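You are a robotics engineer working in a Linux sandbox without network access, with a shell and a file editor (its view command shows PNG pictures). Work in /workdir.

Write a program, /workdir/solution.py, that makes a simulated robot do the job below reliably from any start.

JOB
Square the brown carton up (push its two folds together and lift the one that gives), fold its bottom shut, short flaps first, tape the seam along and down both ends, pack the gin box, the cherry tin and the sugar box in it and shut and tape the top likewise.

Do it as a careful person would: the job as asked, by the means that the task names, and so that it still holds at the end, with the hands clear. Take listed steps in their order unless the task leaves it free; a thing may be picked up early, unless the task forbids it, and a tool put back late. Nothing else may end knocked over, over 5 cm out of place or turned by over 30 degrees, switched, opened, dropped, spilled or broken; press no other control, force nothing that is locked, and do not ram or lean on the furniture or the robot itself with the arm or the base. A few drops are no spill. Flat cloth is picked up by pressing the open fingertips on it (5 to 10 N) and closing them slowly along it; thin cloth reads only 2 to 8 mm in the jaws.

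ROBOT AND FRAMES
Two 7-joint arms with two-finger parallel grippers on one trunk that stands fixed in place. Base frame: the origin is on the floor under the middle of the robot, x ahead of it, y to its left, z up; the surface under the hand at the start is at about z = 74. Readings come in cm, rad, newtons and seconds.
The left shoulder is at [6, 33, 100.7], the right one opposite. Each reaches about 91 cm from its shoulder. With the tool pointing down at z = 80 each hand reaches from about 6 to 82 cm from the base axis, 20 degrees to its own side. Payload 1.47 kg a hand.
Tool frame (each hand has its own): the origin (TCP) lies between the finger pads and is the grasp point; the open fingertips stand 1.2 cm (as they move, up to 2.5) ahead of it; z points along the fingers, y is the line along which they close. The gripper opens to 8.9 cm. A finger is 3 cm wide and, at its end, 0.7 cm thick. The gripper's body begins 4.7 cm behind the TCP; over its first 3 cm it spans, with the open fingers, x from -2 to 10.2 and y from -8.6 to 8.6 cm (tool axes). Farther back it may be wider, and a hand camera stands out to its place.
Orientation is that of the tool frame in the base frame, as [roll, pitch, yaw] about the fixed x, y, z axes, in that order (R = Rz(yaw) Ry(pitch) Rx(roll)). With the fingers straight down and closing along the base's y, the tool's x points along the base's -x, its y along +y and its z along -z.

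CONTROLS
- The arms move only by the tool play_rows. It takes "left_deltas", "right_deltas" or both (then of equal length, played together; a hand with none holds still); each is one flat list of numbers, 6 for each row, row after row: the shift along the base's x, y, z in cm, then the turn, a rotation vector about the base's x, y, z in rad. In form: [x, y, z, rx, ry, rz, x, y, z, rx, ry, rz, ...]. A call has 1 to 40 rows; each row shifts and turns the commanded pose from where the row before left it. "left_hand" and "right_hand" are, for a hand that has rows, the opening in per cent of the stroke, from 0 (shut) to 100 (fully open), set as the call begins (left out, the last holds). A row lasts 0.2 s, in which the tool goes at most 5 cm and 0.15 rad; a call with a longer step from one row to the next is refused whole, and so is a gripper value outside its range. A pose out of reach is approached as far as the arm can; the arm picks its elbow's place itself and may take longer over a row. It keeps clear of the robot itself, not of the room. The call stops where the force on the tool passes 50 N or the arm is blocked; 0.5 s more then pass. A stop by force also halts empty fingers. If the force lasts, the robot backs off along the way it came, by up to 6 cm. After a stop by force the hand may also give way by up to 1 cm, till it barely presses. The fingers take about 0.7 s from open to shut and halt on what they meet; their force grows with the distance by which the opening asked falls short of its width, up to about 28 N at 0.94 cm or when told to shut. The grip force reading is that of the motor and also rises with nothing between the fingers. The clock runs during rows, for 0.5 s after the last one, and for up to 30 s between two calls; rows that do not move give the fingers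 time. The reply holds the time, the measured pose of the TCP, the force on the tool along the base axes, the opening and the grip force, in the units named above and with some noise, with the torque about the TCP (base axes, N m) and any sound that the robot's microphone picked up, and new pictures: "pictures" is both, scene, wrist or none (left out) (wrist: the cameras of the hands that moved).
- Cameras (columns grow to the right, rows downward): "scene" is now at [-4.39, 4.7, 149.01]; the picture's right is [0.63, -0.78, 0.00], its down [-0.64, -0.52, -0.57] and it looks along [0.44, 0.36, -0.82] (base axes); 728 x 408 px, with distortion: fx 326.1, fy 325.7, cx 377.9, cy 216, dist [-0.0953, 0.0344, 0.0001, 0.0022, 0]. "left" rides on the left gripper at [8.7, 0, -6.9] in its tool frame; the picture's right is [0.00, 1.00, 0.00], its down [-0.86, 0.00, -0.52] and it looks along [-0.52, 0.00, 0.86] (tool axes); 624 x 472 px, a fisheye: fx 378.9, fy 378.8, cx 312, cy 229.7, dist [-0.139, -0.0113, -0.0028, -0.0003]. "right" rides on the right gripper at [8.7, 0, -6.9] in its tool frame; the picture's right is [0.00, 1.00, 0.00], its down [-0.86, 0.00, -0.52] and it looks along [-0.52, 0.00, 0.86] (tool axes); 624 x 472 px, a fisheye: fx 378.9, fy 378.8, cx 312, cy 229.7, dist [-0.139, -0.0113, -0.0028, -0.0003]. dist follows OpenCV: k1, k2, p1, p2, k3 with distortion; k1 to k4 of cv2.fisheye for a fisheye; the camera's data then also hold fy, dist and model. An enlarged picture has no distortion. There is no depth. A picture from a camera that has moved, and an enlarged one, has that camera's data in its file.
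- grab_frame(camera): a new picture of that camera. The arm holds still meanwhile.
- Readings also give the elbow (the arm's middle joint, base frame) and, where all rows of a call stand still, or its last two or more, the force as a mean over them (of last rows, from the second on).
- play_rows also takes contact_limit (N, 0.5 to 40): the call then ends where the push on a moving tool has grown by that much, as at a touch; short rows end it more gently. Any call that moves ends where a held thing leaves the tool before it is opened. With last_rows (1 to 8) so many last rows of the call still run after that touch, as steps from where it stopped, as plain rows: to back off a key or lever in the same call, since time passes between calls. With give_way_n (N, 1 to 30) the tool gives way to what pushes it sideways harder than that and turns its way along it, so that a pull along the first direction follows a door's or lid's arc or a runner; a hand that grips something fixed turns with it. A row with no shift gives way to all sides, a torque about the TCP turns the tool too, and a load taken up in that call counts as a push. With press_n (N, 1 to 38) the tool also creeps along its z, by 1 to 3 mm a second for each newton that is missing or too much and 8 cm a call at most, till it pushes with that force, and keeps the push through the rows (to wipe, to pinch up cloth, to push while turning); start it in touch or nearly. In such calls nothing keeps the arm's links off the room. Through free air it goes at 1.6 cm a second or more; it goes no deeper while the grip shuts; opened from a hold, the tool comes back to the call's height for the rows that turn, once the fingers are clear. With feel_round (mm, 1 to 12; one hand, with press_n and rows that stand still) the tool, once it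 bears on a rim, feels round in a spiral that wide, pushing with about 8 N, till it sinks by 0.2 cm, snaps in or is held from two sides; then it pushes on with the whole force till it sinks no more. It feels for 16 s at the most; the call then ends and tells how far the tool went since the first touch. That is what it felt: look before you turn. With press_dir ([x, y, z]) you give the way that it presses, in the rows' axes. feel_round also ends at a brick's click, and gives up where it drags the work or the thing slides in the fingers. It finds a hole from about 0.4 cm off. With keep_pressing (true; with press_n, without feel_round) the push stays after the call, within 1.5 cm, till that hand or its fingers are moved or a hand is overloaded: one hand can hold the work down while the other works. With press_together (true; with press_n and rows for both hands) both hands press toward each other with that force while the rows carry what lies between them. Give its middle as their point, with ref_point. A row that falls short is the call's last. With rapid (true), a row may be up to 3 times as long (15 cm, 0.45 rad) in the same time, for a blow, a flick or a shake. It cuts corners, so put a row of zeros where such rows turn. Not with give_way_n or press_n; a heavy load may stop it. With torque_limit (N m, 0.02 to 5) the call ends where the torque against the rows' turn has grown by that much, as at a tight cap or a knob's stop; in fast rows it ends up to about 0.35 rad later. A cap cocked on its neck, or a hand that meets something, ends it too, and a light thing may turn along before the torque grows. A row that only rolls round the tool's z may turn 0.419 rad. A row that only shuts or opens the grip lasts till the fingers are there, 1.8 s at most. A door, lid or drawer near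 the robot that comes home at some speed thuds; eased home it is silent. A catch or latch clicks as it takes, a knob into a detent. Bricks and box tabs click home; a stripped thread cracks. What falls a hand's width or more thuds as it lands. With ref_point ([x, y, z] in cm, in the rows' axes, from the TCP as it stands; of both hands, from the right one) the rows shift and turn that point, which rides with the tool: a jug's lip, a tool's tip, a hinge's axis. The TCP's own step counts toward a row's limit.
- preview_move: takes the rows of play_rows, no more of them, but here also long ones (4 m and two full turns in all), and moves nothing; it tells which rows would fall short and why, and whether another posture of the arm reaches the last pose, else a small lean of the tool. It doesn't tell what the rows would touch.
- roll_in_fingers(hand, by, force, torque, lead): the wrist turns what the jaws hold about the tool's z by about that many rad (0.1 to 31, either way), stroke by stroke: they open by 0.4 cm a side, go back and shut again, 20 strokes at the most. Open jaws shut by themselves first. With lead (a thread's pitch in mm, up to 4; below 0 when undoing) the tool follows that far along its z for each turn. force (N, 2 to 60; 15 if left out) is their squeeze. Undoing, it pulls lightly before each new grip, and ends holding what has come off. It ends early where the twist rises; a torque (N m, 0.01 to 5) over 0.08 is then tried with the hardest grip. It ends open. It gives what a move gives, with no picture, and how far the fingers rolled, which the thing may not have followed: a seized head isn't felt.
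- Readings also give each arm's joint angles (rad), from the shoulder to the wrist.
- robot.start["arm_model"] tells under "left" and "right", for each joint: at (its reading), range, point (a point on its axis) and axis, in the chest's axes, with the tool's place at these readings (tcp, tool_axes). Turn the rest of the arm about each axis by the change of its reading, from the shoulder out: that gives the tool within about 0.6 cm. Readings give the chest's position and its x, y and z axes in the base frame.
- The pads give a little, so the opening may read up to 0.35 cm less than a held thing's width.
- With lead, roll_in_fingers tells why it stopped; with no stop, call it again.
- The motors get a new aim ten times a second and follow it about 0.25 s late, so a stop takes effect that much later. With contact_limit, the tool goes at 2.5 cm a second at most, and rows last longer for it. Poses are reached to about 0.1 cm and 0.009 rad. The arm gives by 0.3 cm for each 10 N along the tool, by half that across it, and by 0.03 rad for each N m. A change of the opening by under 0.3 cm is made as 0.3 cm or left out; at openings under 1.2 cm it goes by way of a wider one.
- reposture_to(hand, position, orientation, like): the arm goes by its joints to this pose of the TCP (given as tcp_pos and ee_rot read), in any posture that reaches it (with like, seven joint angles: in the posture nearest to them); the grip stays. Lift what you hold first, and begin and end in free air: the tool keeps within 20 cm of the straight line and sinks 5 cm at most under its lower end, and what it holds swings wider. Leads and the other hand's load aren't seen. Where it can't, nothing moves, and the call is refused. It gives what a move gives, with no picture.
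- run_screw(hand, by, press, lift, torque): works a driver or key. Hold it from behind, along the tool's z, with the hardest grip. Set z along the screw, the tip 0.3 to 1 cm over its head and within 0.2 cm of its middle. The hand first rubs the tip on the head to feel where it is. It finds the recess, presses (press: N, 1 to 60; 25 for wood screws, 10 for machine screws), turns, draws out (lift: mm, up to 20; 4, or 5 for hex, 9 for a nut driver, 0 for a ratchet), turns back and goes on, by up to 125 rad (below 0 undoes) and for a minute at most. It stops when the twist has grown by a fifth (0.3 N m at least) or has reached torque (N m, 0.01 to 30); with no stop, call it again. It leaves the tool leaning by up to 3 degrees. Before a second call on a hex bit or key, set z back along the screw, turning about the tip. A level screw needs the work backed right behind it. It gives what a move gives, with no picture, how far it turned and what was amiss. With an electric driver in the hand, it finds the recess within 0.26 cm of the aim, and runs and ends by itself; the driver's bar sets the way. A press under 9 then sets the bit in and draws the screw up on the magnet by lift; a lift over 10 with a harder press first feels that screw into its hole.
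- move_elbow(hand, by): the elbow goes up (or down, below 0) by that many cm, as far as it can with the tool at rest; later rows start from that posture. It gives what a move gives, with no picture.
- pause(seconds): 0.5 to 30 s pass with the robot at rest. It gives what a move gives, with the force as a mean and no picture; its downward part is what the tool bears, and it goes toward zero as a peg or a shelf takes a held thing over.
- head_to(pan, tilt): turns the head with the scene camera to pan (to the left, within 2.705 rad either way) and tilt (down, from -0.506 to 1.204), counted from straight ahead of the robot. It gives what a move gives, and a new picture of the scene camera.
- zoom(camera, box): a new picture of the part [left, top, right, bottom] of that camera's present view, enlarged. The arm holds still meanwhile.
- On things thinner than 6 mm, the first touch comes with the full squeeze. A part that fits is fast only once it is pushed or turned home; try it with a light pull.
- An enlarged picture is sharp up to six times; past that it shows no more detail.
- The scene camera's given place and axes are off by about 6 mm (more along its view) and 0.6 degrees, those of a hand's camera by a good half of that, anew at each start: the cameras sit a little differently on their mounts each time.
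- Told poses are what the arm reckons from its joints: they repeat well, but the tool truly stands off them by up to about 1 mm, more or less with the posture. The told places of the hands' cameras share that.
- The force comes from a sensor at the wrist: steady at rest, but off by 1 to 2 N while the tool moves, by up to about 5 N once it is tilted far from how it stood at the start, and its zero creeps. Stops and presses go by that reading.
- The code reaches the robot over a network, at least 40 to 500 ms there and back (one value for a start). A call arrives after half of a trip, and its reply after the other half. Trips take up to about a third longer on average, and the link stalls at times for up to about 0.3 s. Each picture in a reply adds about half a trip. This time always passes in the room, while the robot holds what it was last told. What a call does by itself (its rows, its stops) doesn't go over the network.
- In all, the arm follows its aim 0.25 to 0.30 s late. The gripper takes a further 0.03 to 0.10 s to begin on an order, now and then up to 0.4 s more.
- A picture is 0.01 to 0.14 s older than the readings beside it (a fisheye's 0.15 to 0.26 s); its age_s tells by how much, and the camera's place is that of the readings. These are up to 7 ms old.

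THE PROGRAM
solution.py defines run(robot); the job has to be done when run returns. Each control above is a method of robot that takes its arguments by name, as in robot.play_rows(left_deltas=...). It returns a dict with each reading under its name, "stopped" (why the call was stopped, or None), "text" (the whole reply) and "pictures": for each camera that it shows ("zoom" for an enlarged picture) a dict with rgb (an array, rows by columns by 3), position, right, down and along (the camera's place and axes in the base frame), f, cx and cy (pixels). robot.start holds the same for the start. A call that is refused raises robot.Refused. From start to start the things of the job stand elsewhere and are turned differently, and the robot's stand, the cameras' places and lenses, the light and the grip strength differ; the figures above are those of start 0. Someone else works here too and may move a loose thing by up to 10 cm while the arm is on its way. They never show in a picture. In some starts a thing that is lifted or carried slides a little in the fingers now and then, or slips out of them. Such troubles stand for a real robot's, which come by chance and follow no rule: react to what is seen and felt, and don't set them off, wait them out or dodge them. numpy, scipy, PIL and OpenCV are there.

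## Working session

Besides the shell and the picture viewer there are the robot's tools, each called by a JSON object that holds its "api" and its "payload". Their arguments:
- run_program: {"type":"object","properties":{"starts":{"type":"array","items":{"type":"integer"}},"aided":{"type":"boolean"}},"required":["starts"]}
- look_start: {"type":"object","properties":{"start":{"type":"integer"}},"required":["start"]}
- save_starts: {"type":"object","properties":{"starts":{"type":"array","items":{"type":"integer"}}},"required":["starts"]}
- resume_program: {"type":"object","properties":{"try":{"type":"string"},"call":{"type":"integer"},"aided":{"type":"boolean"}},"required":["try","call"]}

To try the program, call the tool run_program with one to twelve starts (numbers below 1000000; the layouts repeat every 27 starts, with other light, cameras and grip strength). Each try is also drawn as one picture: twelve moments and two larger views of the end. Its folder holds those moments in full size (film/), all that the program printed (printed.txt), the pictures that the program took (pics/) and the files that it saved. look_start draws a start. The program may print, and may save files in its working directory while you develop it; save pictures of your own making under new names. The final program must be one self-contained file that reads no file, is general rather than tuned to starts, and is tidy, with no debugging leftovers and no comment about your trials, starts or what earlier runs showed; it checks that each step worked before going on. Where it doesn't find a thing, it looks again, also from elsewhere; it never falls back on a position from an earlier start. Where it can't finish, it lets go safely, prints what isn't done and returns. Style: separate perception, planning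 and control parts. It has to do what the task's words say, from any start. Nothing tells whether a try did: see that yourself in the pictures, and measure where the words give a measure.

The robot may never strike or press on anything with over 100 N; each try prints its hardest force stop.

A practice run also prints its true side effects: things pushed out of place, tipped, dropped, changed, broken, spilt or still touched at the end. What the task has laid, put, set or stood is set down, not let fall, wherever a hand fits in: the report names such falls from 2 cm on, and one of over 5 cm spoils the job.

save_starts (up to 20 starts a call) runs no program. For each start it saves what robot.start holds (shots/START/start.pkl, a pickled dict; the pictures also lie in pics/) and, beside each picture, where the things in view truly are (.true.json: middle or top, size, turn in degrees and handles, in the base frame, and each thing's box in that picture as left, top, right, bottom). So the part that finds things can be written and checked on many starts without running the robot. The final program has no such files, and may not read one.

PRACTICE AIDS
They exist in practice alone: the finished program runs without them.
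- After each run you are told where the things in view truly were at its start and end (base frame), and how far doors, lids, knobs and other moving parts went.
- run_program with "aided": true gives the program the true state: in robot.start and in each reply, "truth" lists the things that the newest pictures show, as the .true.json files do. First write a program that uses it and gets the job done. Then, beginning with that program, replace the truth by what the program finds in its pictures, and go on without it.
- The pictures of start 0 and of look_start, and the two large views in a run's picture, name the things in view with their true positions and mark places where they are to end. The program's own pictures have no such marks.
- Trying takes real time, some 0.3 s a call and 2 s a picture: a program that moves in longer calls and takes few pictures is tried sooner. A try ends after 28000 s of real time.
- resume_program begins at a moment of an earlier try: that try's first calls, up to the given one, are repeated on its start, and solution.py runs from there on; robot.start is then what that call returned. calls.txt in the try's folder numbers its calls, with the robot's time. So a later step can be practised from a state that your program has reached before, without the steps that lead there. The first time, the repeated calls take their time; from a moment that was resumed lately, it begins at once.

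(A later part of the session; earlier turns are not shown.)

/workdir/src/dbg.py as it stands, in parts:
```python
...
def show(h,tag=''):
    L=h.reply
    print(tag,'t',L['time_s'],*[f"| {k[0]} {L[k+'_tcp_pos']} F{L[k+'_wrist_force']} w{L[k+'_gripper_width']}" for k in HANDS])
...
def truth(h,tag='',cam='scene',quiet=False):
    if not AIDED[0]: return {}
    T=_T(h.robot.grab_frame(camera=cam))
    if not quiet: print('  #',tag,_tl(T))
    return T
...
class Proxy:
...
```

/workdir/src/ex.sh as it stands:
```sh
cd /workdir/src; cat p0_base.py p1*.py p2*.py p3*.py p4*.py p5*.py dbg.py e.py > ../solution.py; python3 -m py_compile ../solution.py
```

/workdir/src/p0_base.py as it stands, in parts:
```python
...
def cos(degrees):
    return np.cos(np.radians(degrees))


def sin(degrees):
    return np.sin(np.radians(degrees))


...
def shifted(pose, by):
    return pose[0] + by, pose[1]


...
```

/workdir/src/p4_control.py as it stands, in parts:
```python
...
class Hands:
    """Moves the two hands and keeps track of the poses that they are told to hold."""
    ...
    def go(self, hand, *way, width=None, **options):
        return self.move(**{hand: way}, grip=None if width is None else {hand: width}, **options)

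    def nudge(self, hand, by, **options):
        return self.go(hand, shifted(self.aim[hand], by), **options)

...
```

{"api": "resume_program", "payload": {"try": "runs/036_start20", "call": 59, "aided": true}}

```text
start 20: the program ran to its end; ended at 132 s after 12 calls; force stops 0; side effects: kit carton right is still touched; kit carton back is still touched; picture: runs/038_start20/film.png
truly, at the start (base frame, cm): brown carton middle [56.8, 16.0, 74.2], turned -90.0 degrees; gin box middle [68.8, 40.5, 75.7], turned -85.0 degrees; brown carton inside top [52.3, 16.0, 82.3], turned -90.0 degrees; cherry tin middle [59.5, 36.7, 76.0], turned -126.0 degrees; sugar box middle [41.7, 36.4, 75.7], turned 83.0 degrees; brown carton back wall middle [56.8, 0.0, 75.1], turned to 178.0 degrees (shut 90.0, open 0.0); brown carton back bottom flap middle [47.7, 0.0, 75.1], turned to 0.0 degrees (shut 90.0, open 0.0); brown carton back top flap middle [65.9, 0.0, 75.1], turned to 0.0 degrees (shut 90.0, open 0.0); red tape gun middle [61.7, -21.8, 76.9], turned -2.0 degrees; brown carton front bottom flap middle [47.7, 16.0, 74.2], turned to 0.0 degrees (shut 90.0, open 0.0); brown carton left wall middle [56.8, 20.0, 74.8], turned to 2.0 degrees (shut 90.0, open 0.0); brown carton left bottom flap middle [48.1, 20.0, 74.8], turned to 0.0 degrees (shut 90.0, open 0.0); brown carton front top flap middle [65.9, 16.0, 74.2], turned to 0.0 degrees (shut 90.0, open 0.0); brown carton left top flap middle [65.5, 20.0, 74.8], turned to 0.0 degrees (shut 90.0, open 0.0)
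truly, at the end (base frame, cm): brown carton middle [50.5, 6.8, 74.2], turned -89.0 degrees; gin box middle [68.8, 40.5, 75.7], turned -85.0 degrees; cherry tin middle [59.5, 36.7, 76.0], turned -126.0 degrees; sugar box middle [41.7, 36.4, 75.7], turned 83.0 degrees; brown carton right wall middle [50.9, -7.8, 81.9], turned to 72.2 degrees (shut 90.0, open 0.0); brown carton right top flap middle [59.6, -7.6, 81.9], turned to -0.0 degrees (shut 90.0, open 0.0); brown carton back wall middle [50.7, 2.0, 89.8], turned to 107.8 degrees (shut 90.0, open 0.0); brown carton right bottom flap middle [42.1, -8.0, 81.9], turned to 0.0 degrees (shut 90.0, open 0.0); brown carton left wall middle [50.3, 16.6, 82.0], turned to 72.2 degrees (shut 90.0, open 0.0); brown carton back top flap middle [59.8, 2.2, 89.8], turned to 0.0 degrees (shut 90.0, open 0.0); brown carton left top flap middle [59.1, 16.8, 82.0], turned to -0.0 degrees (shut 90.0, open 0.0); brown carton back bottom flap middle [41.5, 1.7, 89.8], turned to 0.0 degrees (shut 90.0, open 0.0); brown carton left bottom flap middle [41.6, 16.4, 82.0], turned to -0.0 degrees (shut 90.0, open 0.0); red tape gun middle [61.7, -21.8, 76.9], turned -2.0 degrees; brown carton front bottom flap middle [41.4, 6.6, 74.2], turned to 0.1 degrees (shut 90.0, open 0.0); bar caddy middle [67.4, -46.5, 76.9], turned -90.0 degrees
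truly, parts that move: brown carton back wall turns from 90 (shut) to 0 (open) degrees: 178 at the start, 45 to 178 on the way, 107.8 at the end; brown carton back bottom flap turns from 90 (shut) to 0 (open) degrees: 0 at the start, 0 to 0 on the way, 0 at the end; brown carton back top flap turns from 90 (shut) to 0 (open) degrees: 0 at the start, 0 to 0 on the way, 0 at the end; brown carton front bottom flap turns from 90 (shut) to 0 (open) degrees: 0 at the start, 0 to 0.1 on the way, 0.1 at the end; brown carton left wall turns from 90 (shut) to 0 (open) degrees: 2 at the start, 2 to 135 on the way, 72.2 at the end; brown carton left bottom flap turns from 90 (shut) to 0 (open) degrees: 0 at the start, 0 to 0 on the way, -0 at the end; brown carton front top flap turns from 90 (shut) to 0 (open) degrees: 0 at the start, 0 to 0.2 on the way, 0.2 at the end; brown carton left top flap turns from 90 (shut) to 0 (open) degrees: 0 at the start, 0 to 0 on the way, -0 at the end
  # out bB=0 bT=0 bW=109 fB=0 fT=0 lB=0 lT=0 lW=71 rB=0 rT=-0 rW=71 | ([50.6, 7.1, 74.2], -89.0, 0)
 t 108.8 | l [50.48, 25.73, 92.48] F[-0.7, -0.3, -0.3] w0.0 | r [51.42, 6.16, 87.72] F[-2.0, -4.6, 12.8] w0.0
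  # in bB=0 bT=0 bW=45 fB=0 fT=0 lB=0 lT=0 lW=135 rB=0 rT=-0 rW=135 | ([50.9, 7.8, 74.2], -89.0, 0)
  # out bB=0 bT=0 bW=108 fB=0 fT=0 lB=-0 lT=-0 lW=72 rB=0 rT=-0 rW=72 | ([50.5, 7.0, 74.2], -89.0, 0)
 t 127.5 | l [50.48, 25.73, 92.48] F[-0.8, -0.3, -0.2] w0.0 | r [51.37, 6.17, 87.73] F[-2.2, -4.4, 13.0] w0.0
  # in bB=0 bT=0 bW=45 fB=0 fT=0 lB=-0 lT=-0 lW=135 rB=0 rT=-0 rW=135 | ([50.8, 7.8, 74.2], -89.0, 0)
  # out bB=0 bT=0 bW=108 fB=0 fT=0 lB=-0 lT=-0 lW=72 rB=0 rT=-0 rW=72 | ([50.5, 6.8, 74.2], -89.0, 0)
```

```bash
cd /workdir/src; cat > e.py <<'EOF'
def run(robot):
    robot=Proxy(robot,0); h=Hands(robot); p0=h.aim['right']
    arc=lambda a,up=0: shifted(p0,np.array([0,-16*(cos(a)-cos(133)),16*(sin(a)-sin(133))+up]))
    def out():
        h.nudge('right',-Y*4+Z*4.3,step=1); h.nudge('right',-Y*13+Z*5,step=2); truth(h,'out')
    def back(last=133):
        h.go('right',shifted(arc(75),-Y*2),*[arc(a,0) for a in (75,82,90,100,110,120,127,last)],step=1.5); show(h); truth(h,'in')
    robot.pause(seconds=10); out(); back(); robot.pause(seconds=25); out(); back(136); out()
EOF
sh ex.sh
```

```text
(no output)
```

{"api": "resume_program", "payload": {"try": "runs/036_start20", "call": 59, "aided": true}}

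```text
start 20: the program ran to its end; ended at 157 s after 15 calls; force stops 0; side effects: kit carton back is still touched; picture: runs/039_start20/film.png
truly, at the start (base frame, cm): brown carton middle [56.8, 16.0, 74.2], turned -90.0 degrees; gin box middle [68.8, 40.5, 75.7], turned -85.0 degrees; brown carton inside top [52.3, 16.0, 82.3], turned -90.0 degrees; cherry tin middle [59.5, 36.7, 76.0], turned -126.0 degrees; sugar box middle [41.7, 36.4, 75.7], turned 83.0 degrees; brown carton back wall middle [56.8, 0.0, 75.1], turned to 178.0 degrees (shut 90.0, open 0.0); brown carton back bottom flap middle [47.7, 0.0, 75.1], turned to 0.0 degrees (shut 90.0, open 0.0); brown carton back top flap middle [65.9, 0.0, 75.1], turned to 0.0 degrees (shut 90.0, open 0.0); red tape gun middle [61.7, -21.8, 76.9], turned -2.0 degrees; brown carton front bottom flap middle [47.7, 16.0, 74.2], turned to 0.0 degrees (shut 90.0, open 0.0); brown carton left wall middle [56.8, 20.0, 74.8], turned to 2.0 degrees (shut 90.0, open 0.0); brown carton left bottom flap middle [48.1, 20.0, 74.8], turned to 0.0 degrees (shut 90.0, open 0.0); brown carton front top flap middle [65.9, 16.0, 74.2], turned to 0.0 degrees (shut 90.0, open 0.0); brown carton left top flap middle [65.5, 20.0, 74.8], turned to 0.0 degrees (shut 90.0, open 0.0)
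truly, at the end (base frame, cm): brown carton middle [50.7, 10.1, 74.2], turned -88.0 degrees; gin box middle [68.8, 40.5, 75.7], turned -85.0 degrees; cherry tin middle [59.5, 36.7, 76.0], turned -126.0 degrees; sugar box middle [41.7, 36.4, 75.7], turned 83.0 degrees; brown carton left wall middle [50.3, 24.5, 82.0], turned to 105.7 degrees (shut 90.0, open 0.0); brown carton back wall middle [50.6, 14.5, 89.9], turned to 74.3 degrees (shut 90.0, open 0.0); brown carton left top flap middle [59.0, 24.7, 82.0], turned to -0.0 degrees (shut 90.0, open 0.0); brown carton left bottom flap middle [41.6, 24.2, 82.0], turned to -0.0 degrees (shut 90.0, open 0.0); brown carton back top flap middle [59.7, 14.7, 89.9], turned to 0.0 degrees (shut 90.0, open 0.0); brown carton back bottom flap middle [41.5, 14.2, 89.9], turned to 0.0 degrees (shut 90.0, open 0.0); brown carton right wall middle [51.0, 0.1, 82.1], turned to 105.7 degrees (shut 90.0, open 0.0); brown carton right bottom flap middle [42.3, -0.1, 82.1], turned to 0.0 degrees (shut 90.0, open 0.0); brown carton right top flap middle [59.7, 0.4, 82.1], turned to 0.0 degrees (shut 90.0, open 0.0); red tape gun middle [61.7, -21.8, 76.9], turned -2.0 degrees; brown carton front top flap middle [59.8, 10.4, 74.2], turned to 0.0 degrees (shut 90.0, open 0.0); brown carton front bottom flap middle [41.6, 9.8, 74.2], turned to 0.1 degrees (shut 90.0, open 0.0)
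truly, parts that move: brown carton back wall turns from 90 (shut) to 0 (open) degrees: 178 at the start, 45 to 178 on the way, 74.3 at the end; brown carton back bottom flap turns from 90 (shut) to 0 (open) degrees: 0 at the start, 0 to 0 on the way, 0 at the end; brown carton back top flap turns from 90 (shut) to 0 (open) degrees: 0 at the start, 0 to 0 on the way, 0 at the end; brown carton front bottom flap turns from 90 (shut) to 0 (open) degrees: 0 at the start, 0 to 0.1 on the way, 0.1 at the end; brown carton left wall turns from 90 (shut) to 0 (open) degrees: 2 at the start, 2 to 135 on the way, 105.7 at the end; brown carton left bottom flap turns from 90 (shut) to 0 (open) degrees: 0 at the start, 0 to 0 on the way, -0 at the end; brown carton front top flap turns from 90 (shut) to 0 (open) degrees: 0 at the start, 0 to 0.1 on the way, 0 at the end; brown carton left top flap turns from 90 (shut) to 0 (open) degrees: 0 at the start, 0 to 0 on the way, -0 at the end
  # out bB=0 bT=0 bW=87 fB=0 fT=0 lB=0 lT=0 lW=93 rB=0 rT=-0 rW=93 | ([50.6, 7.5, 74.2], -89.0, 0)
 t 116.5 | l [50.5, 25.75, 92.46] F[-0.7, 0.1, -0.3] w0.0 | r [51.11, 6.29, 86.93] F[0.2, -0.6, 0.3] w0.0
  # in bB=0 bT=0 bW=45 fB=0 fT=0 lB=0 lT=0 lW=135 rB=0 rT=-0 rW=135 | ([50.6, 9.2, 74.2], -89.0, 0)
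  # out bB=0 bT=0 bW=74 fB=0 fT=0 lB=-0 lT=-0 lW=106 rB=0 rT=0 rW=106 | ([50.6, 9.2, 74.2], -89.0, 0)
 t 152.2 | l [50.5, 25.74, 92.46] F[-0.3, 0.3, -0.1] w0.0 | r [51.2, 6.83, 86.46] F[-0.6, -1.8, 3.2] w0.0
  # in bB=0 bT=0 bW=45 fB=0 fT=0 lB=-0 lT=-0 lW=135 rB=0 rT=0 rW=135 | ([50.7, 10.0, 74.2], -88.0, 0)
  # out bB=0 bT=0 bW=74 fB=0 fT=0 lB=-0 lT=-0 lW=106 rB=0 rT=0 rW=106 | ([50.7, 10.1, 74.2], -88.0, 0)
```

```bash
cd /workdir
for r in 019 022; do cut -c1-200 runs/${r}_start20/printed.txt | sed 's/backwall=[0-9]* //; s/[a-z]*T=-\?[01] //g; s/[a-z]*wall=[0-9]* //g; s/None//' | grep -v "^{" | head -34 | cut -c1-150; done
```

```text
  #  backB=0 frontB=0 leftB=1 rightB=1 | ([43.8, 5.2, 87.1], -91.0, 90) [52.0, 5.0, 91.6]
15 t 120.8 | l [52.28, 17.55, 100.12] F[-0.3, 4.8, 0.0] w0.0 | r [51.78, -7.55, 100.1] F[-0.2, -4.9, 0.1] w0.0
  #  backB=0 frontB=0 leftB=15 rightB=16 | ([43.9, 5.2, 87.4], -91.0, 90) [52.0, 5.0, 91.9]
30 t 122.4 | l [52.28, 16.14, 99.53] F[-0.5, 5.1, -0.1] w0.0 | r [51.79, -6.05, 99.68] F[-0.2, -4.7, 0.4] w0.0
  #  backB=0 frontB=0 leftB=26 rightB=32 | ([43.8, 4.9, 87.1], -91.0, 90) [52.0, 4.7, 91.6]
60 t 124.4 | l [52.26, 13.68, 97.65] F[-0.7, 4.0, 2.1] w0.0 | r [51.86, -3.7, 97.65] F[-0.4, -3.4, 2.2] w0.0
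  #  backB=0 frontB=0 leftB=56 rightB=59 | ([43.9, 4.9, 87.1], -91.0, 90) [52.0, 4.7, 91.6]
90 t 126.4 | l [52.25, 12.56, 94.97] F[-1.0, 2.1, 6.7] w0.0 | r [51.92, -2.66, 94.92] F[-0.9, -3.2, 5.2] w0.0
  #  backB=0 frontB=0 leftB=83 rightB=86 | ([43.9, 4.9, 87.1], -91.0, 90) [52.1, 4.7, 91.6]
105 t 127.9 | l [52.27, 12.67, 93.49] F[-0.2, 0.3, 6.1] w0.0 | r [51.94, -2.69, 93.43] F[-0.3, -1.2, 5.2] w0.0
  #  backB=0 frontB=0 leftB=111 rightB=108 | ([43.9, 4.9, 87.1], -91.0, 90) [52.1, 4.7, 91.6]
120 t 129.6 | l [52.22, 13.06, 91.91] F[-0.4, -1.5, 4.9] w0.0 | r [51.89, -3.15, 91.99] F[0.6, 0.8, 4.9] w0.0
  #  backB=0 frontB=0 leftB=137 rightB=129 | ([43.9, 4.9, 87.1], -91.0, 90) [52.0, 4.7, 91.6]
135 t 131.1 | l [52.22, 13.95, 90.48] F[-0.2, -2.7, 3.3] w0.0 | r [51.8, -4.03, 90.59] F[0.9, 2.0, 3.5] w0.0
  #  backB=0 frontB=0 leftB=159 rightB=150 | ([43.8, 4.9, 87.1], -91.0, 90) [52.0, 4.7, 91.6]
145 t 132.7 | l [52.2, 14.74, 89.69] F[-0.9, -3.3, 2.6] w0.0 | r [51.79, -4.73, 89.8] F[-0.3, 2.2, 3.0] w0.0
  #  backB=0 frontB=0 leftB=171 rightB=162 | ([43.8, 4.9, 87.1], -91.0, 90) [52.0, 4.7, 91.6]
0 t 134.7 | l [52.05, 14.73, 91.93] F[-0.2, -3.3, -1.0] w0.0 | r [51.71, -4.78, 92.04] F[0.0, 2.6, -0.6] w0.0
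  #  backB=0 frontB=0 leftB=171 rightB=161 | ([43.7, 4.8, 89.3], -91.0, 90) [51.9, 4.6, 93.8]
1 t 136.7 | l [52.1, 14.74, 94.44] F[-0.7, -2.4, -1.2] w0.0 | r [51.68, -4.83, 94.51] F[0.1, 2.7, -0.3] w0.0
  #  backB=0 frontB=0 leftB=170 rightB=162 | ([43.7, 4.9, 91.7], -91.0, 90) [51.9, 4.7, 96.1]
2 t 138.7 | l [52.19, 15.07, 96.97] F[-0.1, 0.2, 0.2] w0.0 | r [51.74, -5.05, 97.02] F[0.1, -0.1, 0.0] w0.0
  #  backB=0 frontB=0 leftB=103 rightB=97 | ([44.0, 11.6, 87.1], -92.0, 90) [52.2, 11.3, 91.6]
3 t 140.7 | l [52.14, 15.1, 99.42] F[-0.8, 0.0, 0.1] w0.0 | r [51.74, -5.08, 99.49] F[-0.2, 0.0, 0.2] w0.0
  #  backB=0 frontB=0 leftB=102 rightB=96 | ([44.0, 11.6, 87.1], -92.0, 90) [52.2, 11.3, 91.6]
  #  backB=0 frontB=0 leftB=102 rightB=96 | ([44.0, 11.6, 87.1], -92.0, 90) [52.2, 11.3, 91.6]
  #  backB=0 frontB=0 leftB=102 rightB=96 | ([44.0, 11.6, 87.1], -92.0, 90) [52.2, 11.3, 91.6]
  #  backB=0 frontB=0 leftB=101 rightB=96 | ([51.6, -3.3, 87.1], 0.0, 90) [51.7, 4.9, 91.6]
[51.97  4.9  87.1 ] [ 1.   -0.01 -0.  ]
repost left 18.5 [-0.27 -0.06  0.36  1.84  0.52  1.34  1.53] [-0.234, -0.056, 0.328, 1.845, 0.518, 1.337, 1.539] 
repost right 19.7 [ 0.36 -0.   -0.04  1.81  0.5   1.21  1.75] [0.433, -0.007, -0.115, 1.815, 0.497, 1.206, 1.749] 
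(0, 15) t 168.3 | l [52.09, 14.23, 100.57] F[-1.5, 4.6, 1.6] w0.0 | r [51.98, -4.35, 100.47] F[-0.4, -5.8, 0.7] w0.0
  #  backB=13 frontB=13 leftB=101 rightB=96 | ([51.7, -3.3, 87.1], 0.0, 90) [51.7, 4.9, 91.6]
(30, 45, 62) t 171.2 | l [52.14, 9.62, 97.4] F[-0.3, 3.4, 4.1] w0.0 | r [52.04, 0.2, 97.33] F[0.0, -4.3, 4.2] w0.0
  #  backB=59 frontB=59 leftB=101 rightB=96 | ([51.7, -3.2, 87.1], 0.0, 90) [51.7, 4.9, 91.6]
(75, 90) t 173.2 | l [52.13, 8.94, 95.67] F[-1.7, 1.8, 6.8] w0.0 | r [52.04, 0.9, 95.77] F[-0.6, -3.0, 8.0] w0.0
  #  backB=84 frontB=82 leftB=101 rightB=96 | ([51.7, -3.2, 87.1], 0.0, 90) [51.7, 5.0, 91.6]
(96,) t 174.6 | l [52.16, 8.89, 95.27] F[-1.6, 1.4, 7.0] w0.0 | r [52.03, 0.96, 95.33] F[-0.6, -1.8, 7.8] w0.0
  #  backB=89 frontB=88 leftB=101 rightB=96 | ([51.7, -3.2, 87.1], 0.0, 90) [51.7, 5.0, 91.6]
(100,) t 176.0 | l [52.15, 8.91, 95.17] F[-2.1, 0.6, 10.1] w0.0 | r [52.04, 0.98, 95.19] F[-1.0, -2.4, 8.6] w0.0
  #  backB=90 frontB=91 leftB=101 rightB=96 | ([51.7, -3.2, 87.1], 0.0, 90) [51.7, 5.0, 91.6]
  #  backB=49 frontB=48 leftB=101 rightB=96 | ([51.6, -3.2, 87.1], 0.0, 90) [51.6, 5.0, 91.6]
[51.95  4.95 87.1 ] [ 1. -0. -0.]
repost left 19.6 [ 0.27 -0.27  0.42  2.15 -0.11  1.   -2.41] [0.305, -0.265, 0.393, 2.145, -0.112, 1.002, -2.396] 
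 t 189.8 | l [42.73, 4.89, 97.18] F[-1.2, -0.1, 6.0] w6.01 | r [51.77, -14.35, 109.78] F[0.2, -0.4, 0.6] w0.0
  #  backB=66 frontB=65 leftB=101 rightB=96 | ([51.6, -3.3, 87.1], 0.0, 90) 
 t 191.8 | l [42.74, 4.9, 95.63] F[-0.1, 0.3, 7.8] w4.03 | r [51.77, -14.36, 109.78] F[0.0, -0.2, 0.7] w0.0
  #  backB=85 frontB=85 leftB=101 rightB=96 | ([51.6, -3.3, 87.1], 0.0, 90) 
 t 193.1 | l [42.71, 4.87, 95.39] F[0.2, 0.4, 8.8] w4.03 | r [51.77, -14.36, 109.78] F[0.3, -0.4, 0.7] w0.0
  #  backB=87 frontB=86 leftB=101 rightB=96 | ([51.6, -3.3, 87.1], 0.0, 90) 
 t 194.5 | l [42.73, 4.9, 95.1] F[0.0, 0.5, 8.5] w4.03 | r [51.77, -14.35, 109.78] F[0.1, -0.5, 0.6] w0.0
  #  backB=90 frontB=89 leftB=101 rightB=96 | ([51.6, -3.3, 87.1], 0.0, 90) 
 t 195.9 | l [42.71, 4.87, 95.02] F[-0.6, 0.8, 10.2] w4.08 | r [51.77, -14.36, 109.78] F[0.2, -0.4, 0.5] w0.0
  #  backB=90 frontB=90 leftB=101 rightB=96 | ([51.6, -3.3, 87.1], 0.0, 90) 
repost right 11.1 [-0.72 -0.23  0.85  2.55 -0.56 -0.04  0.78] [-0.731, -0.236, 0.857, 2.557, -0.55, -0.044, 0.777] 
STOP stopped in row 8 (right hand): the force on the tool changed by as much as was asked; the comma
grip t 206.9 | l [42.73, 4.8, 95.32] F[-1.7, -0.1, 5.6] w4.0 | r [56.6, -23.35, 76.84] F[0.6, -1.4, 5.2] w2.21
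over t 215.0 | l [42.74, 4.77, 95.35] F[-1.9, -0.6, 6.3] w4.0 | r [68.73, 3.67, 115.08] F[0.3, -0.7, -3.4] w2.21
  g  [71.2, 3.4, 110.4] -22.0 86 [[68.1, 3.9, 119.4]]
down 218.8 r [68.26, 3.65, 105.09] F [0.3, -0.8, -3.3] T [0.02, 0.2, 0.03] 2.21 []
STOP stopped in row 18 (right hand): the force on the tool changed by as much as was asked; the comm
```

```bash
cd /workdir; ls runs/028_start20/pics | grep png | tr '\n' ' '; ls runs/035_start20/pics | grep png | tr '\n' ' '; cat dev/mont.py; python3 dev/mont.py pics/a.png 3 520 $(ls runs/035_start20/pics/*right.png | tail -2 | head -1) $(ls runs/028_start20/pics/*left.png | sed -n '2p;3p;5p') $(ls runs/028_start20/pics/*zoom.png | tail -1) $(ls runs/026_start20/pics/*zoom.png | tail -1)
```

```text
242_right.png 251_right.png 254_right.png 256_right.png 257_left.png 263_right.png 267_left.png 268_right.png 273_left.png 276_left.png 277_scene.png 278_right.png 279_scene.png 280_zoom.png 000_left.png 000_right.png 000_scene.png 004_scene.png 005_scene.png 006_zoom.png 010_left.png 014_left.png 019_right.png 023_right.png 026_scene.png 027_zoom.png 028_scene.png 029_zoom.png 033_zoom.png 048_zoom.png 053_scene.png 055_scene.png 057_scene.png import sys,cv2,numpy as np,glob,os
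out=sys.argv[1]; cols=int(sys.argv[2]); w=int(sys.argv[3]); fs=sys.argv[4:]
ims=[]
for f in fs:
    im=cv2.imread(f); im=cv2.resize(im,(w,int(im.shape[0]*w/im.shape[1])),interpolation=cv2.INTER_AREA)
    if os.environ.get('G'): im=(255*(im/255.)**float(os.environ['G'])).astype(np.uint8)
    cv2.putText(im,os.path.basename(f)[:-4],(5,18),0,.55,(0,255,0),1); ims.append(im)
rows=[]
for i in range(0,len(ims),cols):
    r=ims[i:i+cols]; h=max(x.shape[0] for x in r)
    r=[np.vstack([x,np.zeros((h-x.shape[0],w,3),np.uint8)]) for x in r]
    while len(r)<cols: r.append(np.zeros((h,w,3),np.uint8))
    rows.append(np.hstack(r))
cv2.imwrite(out,np.vstack(rows))
```

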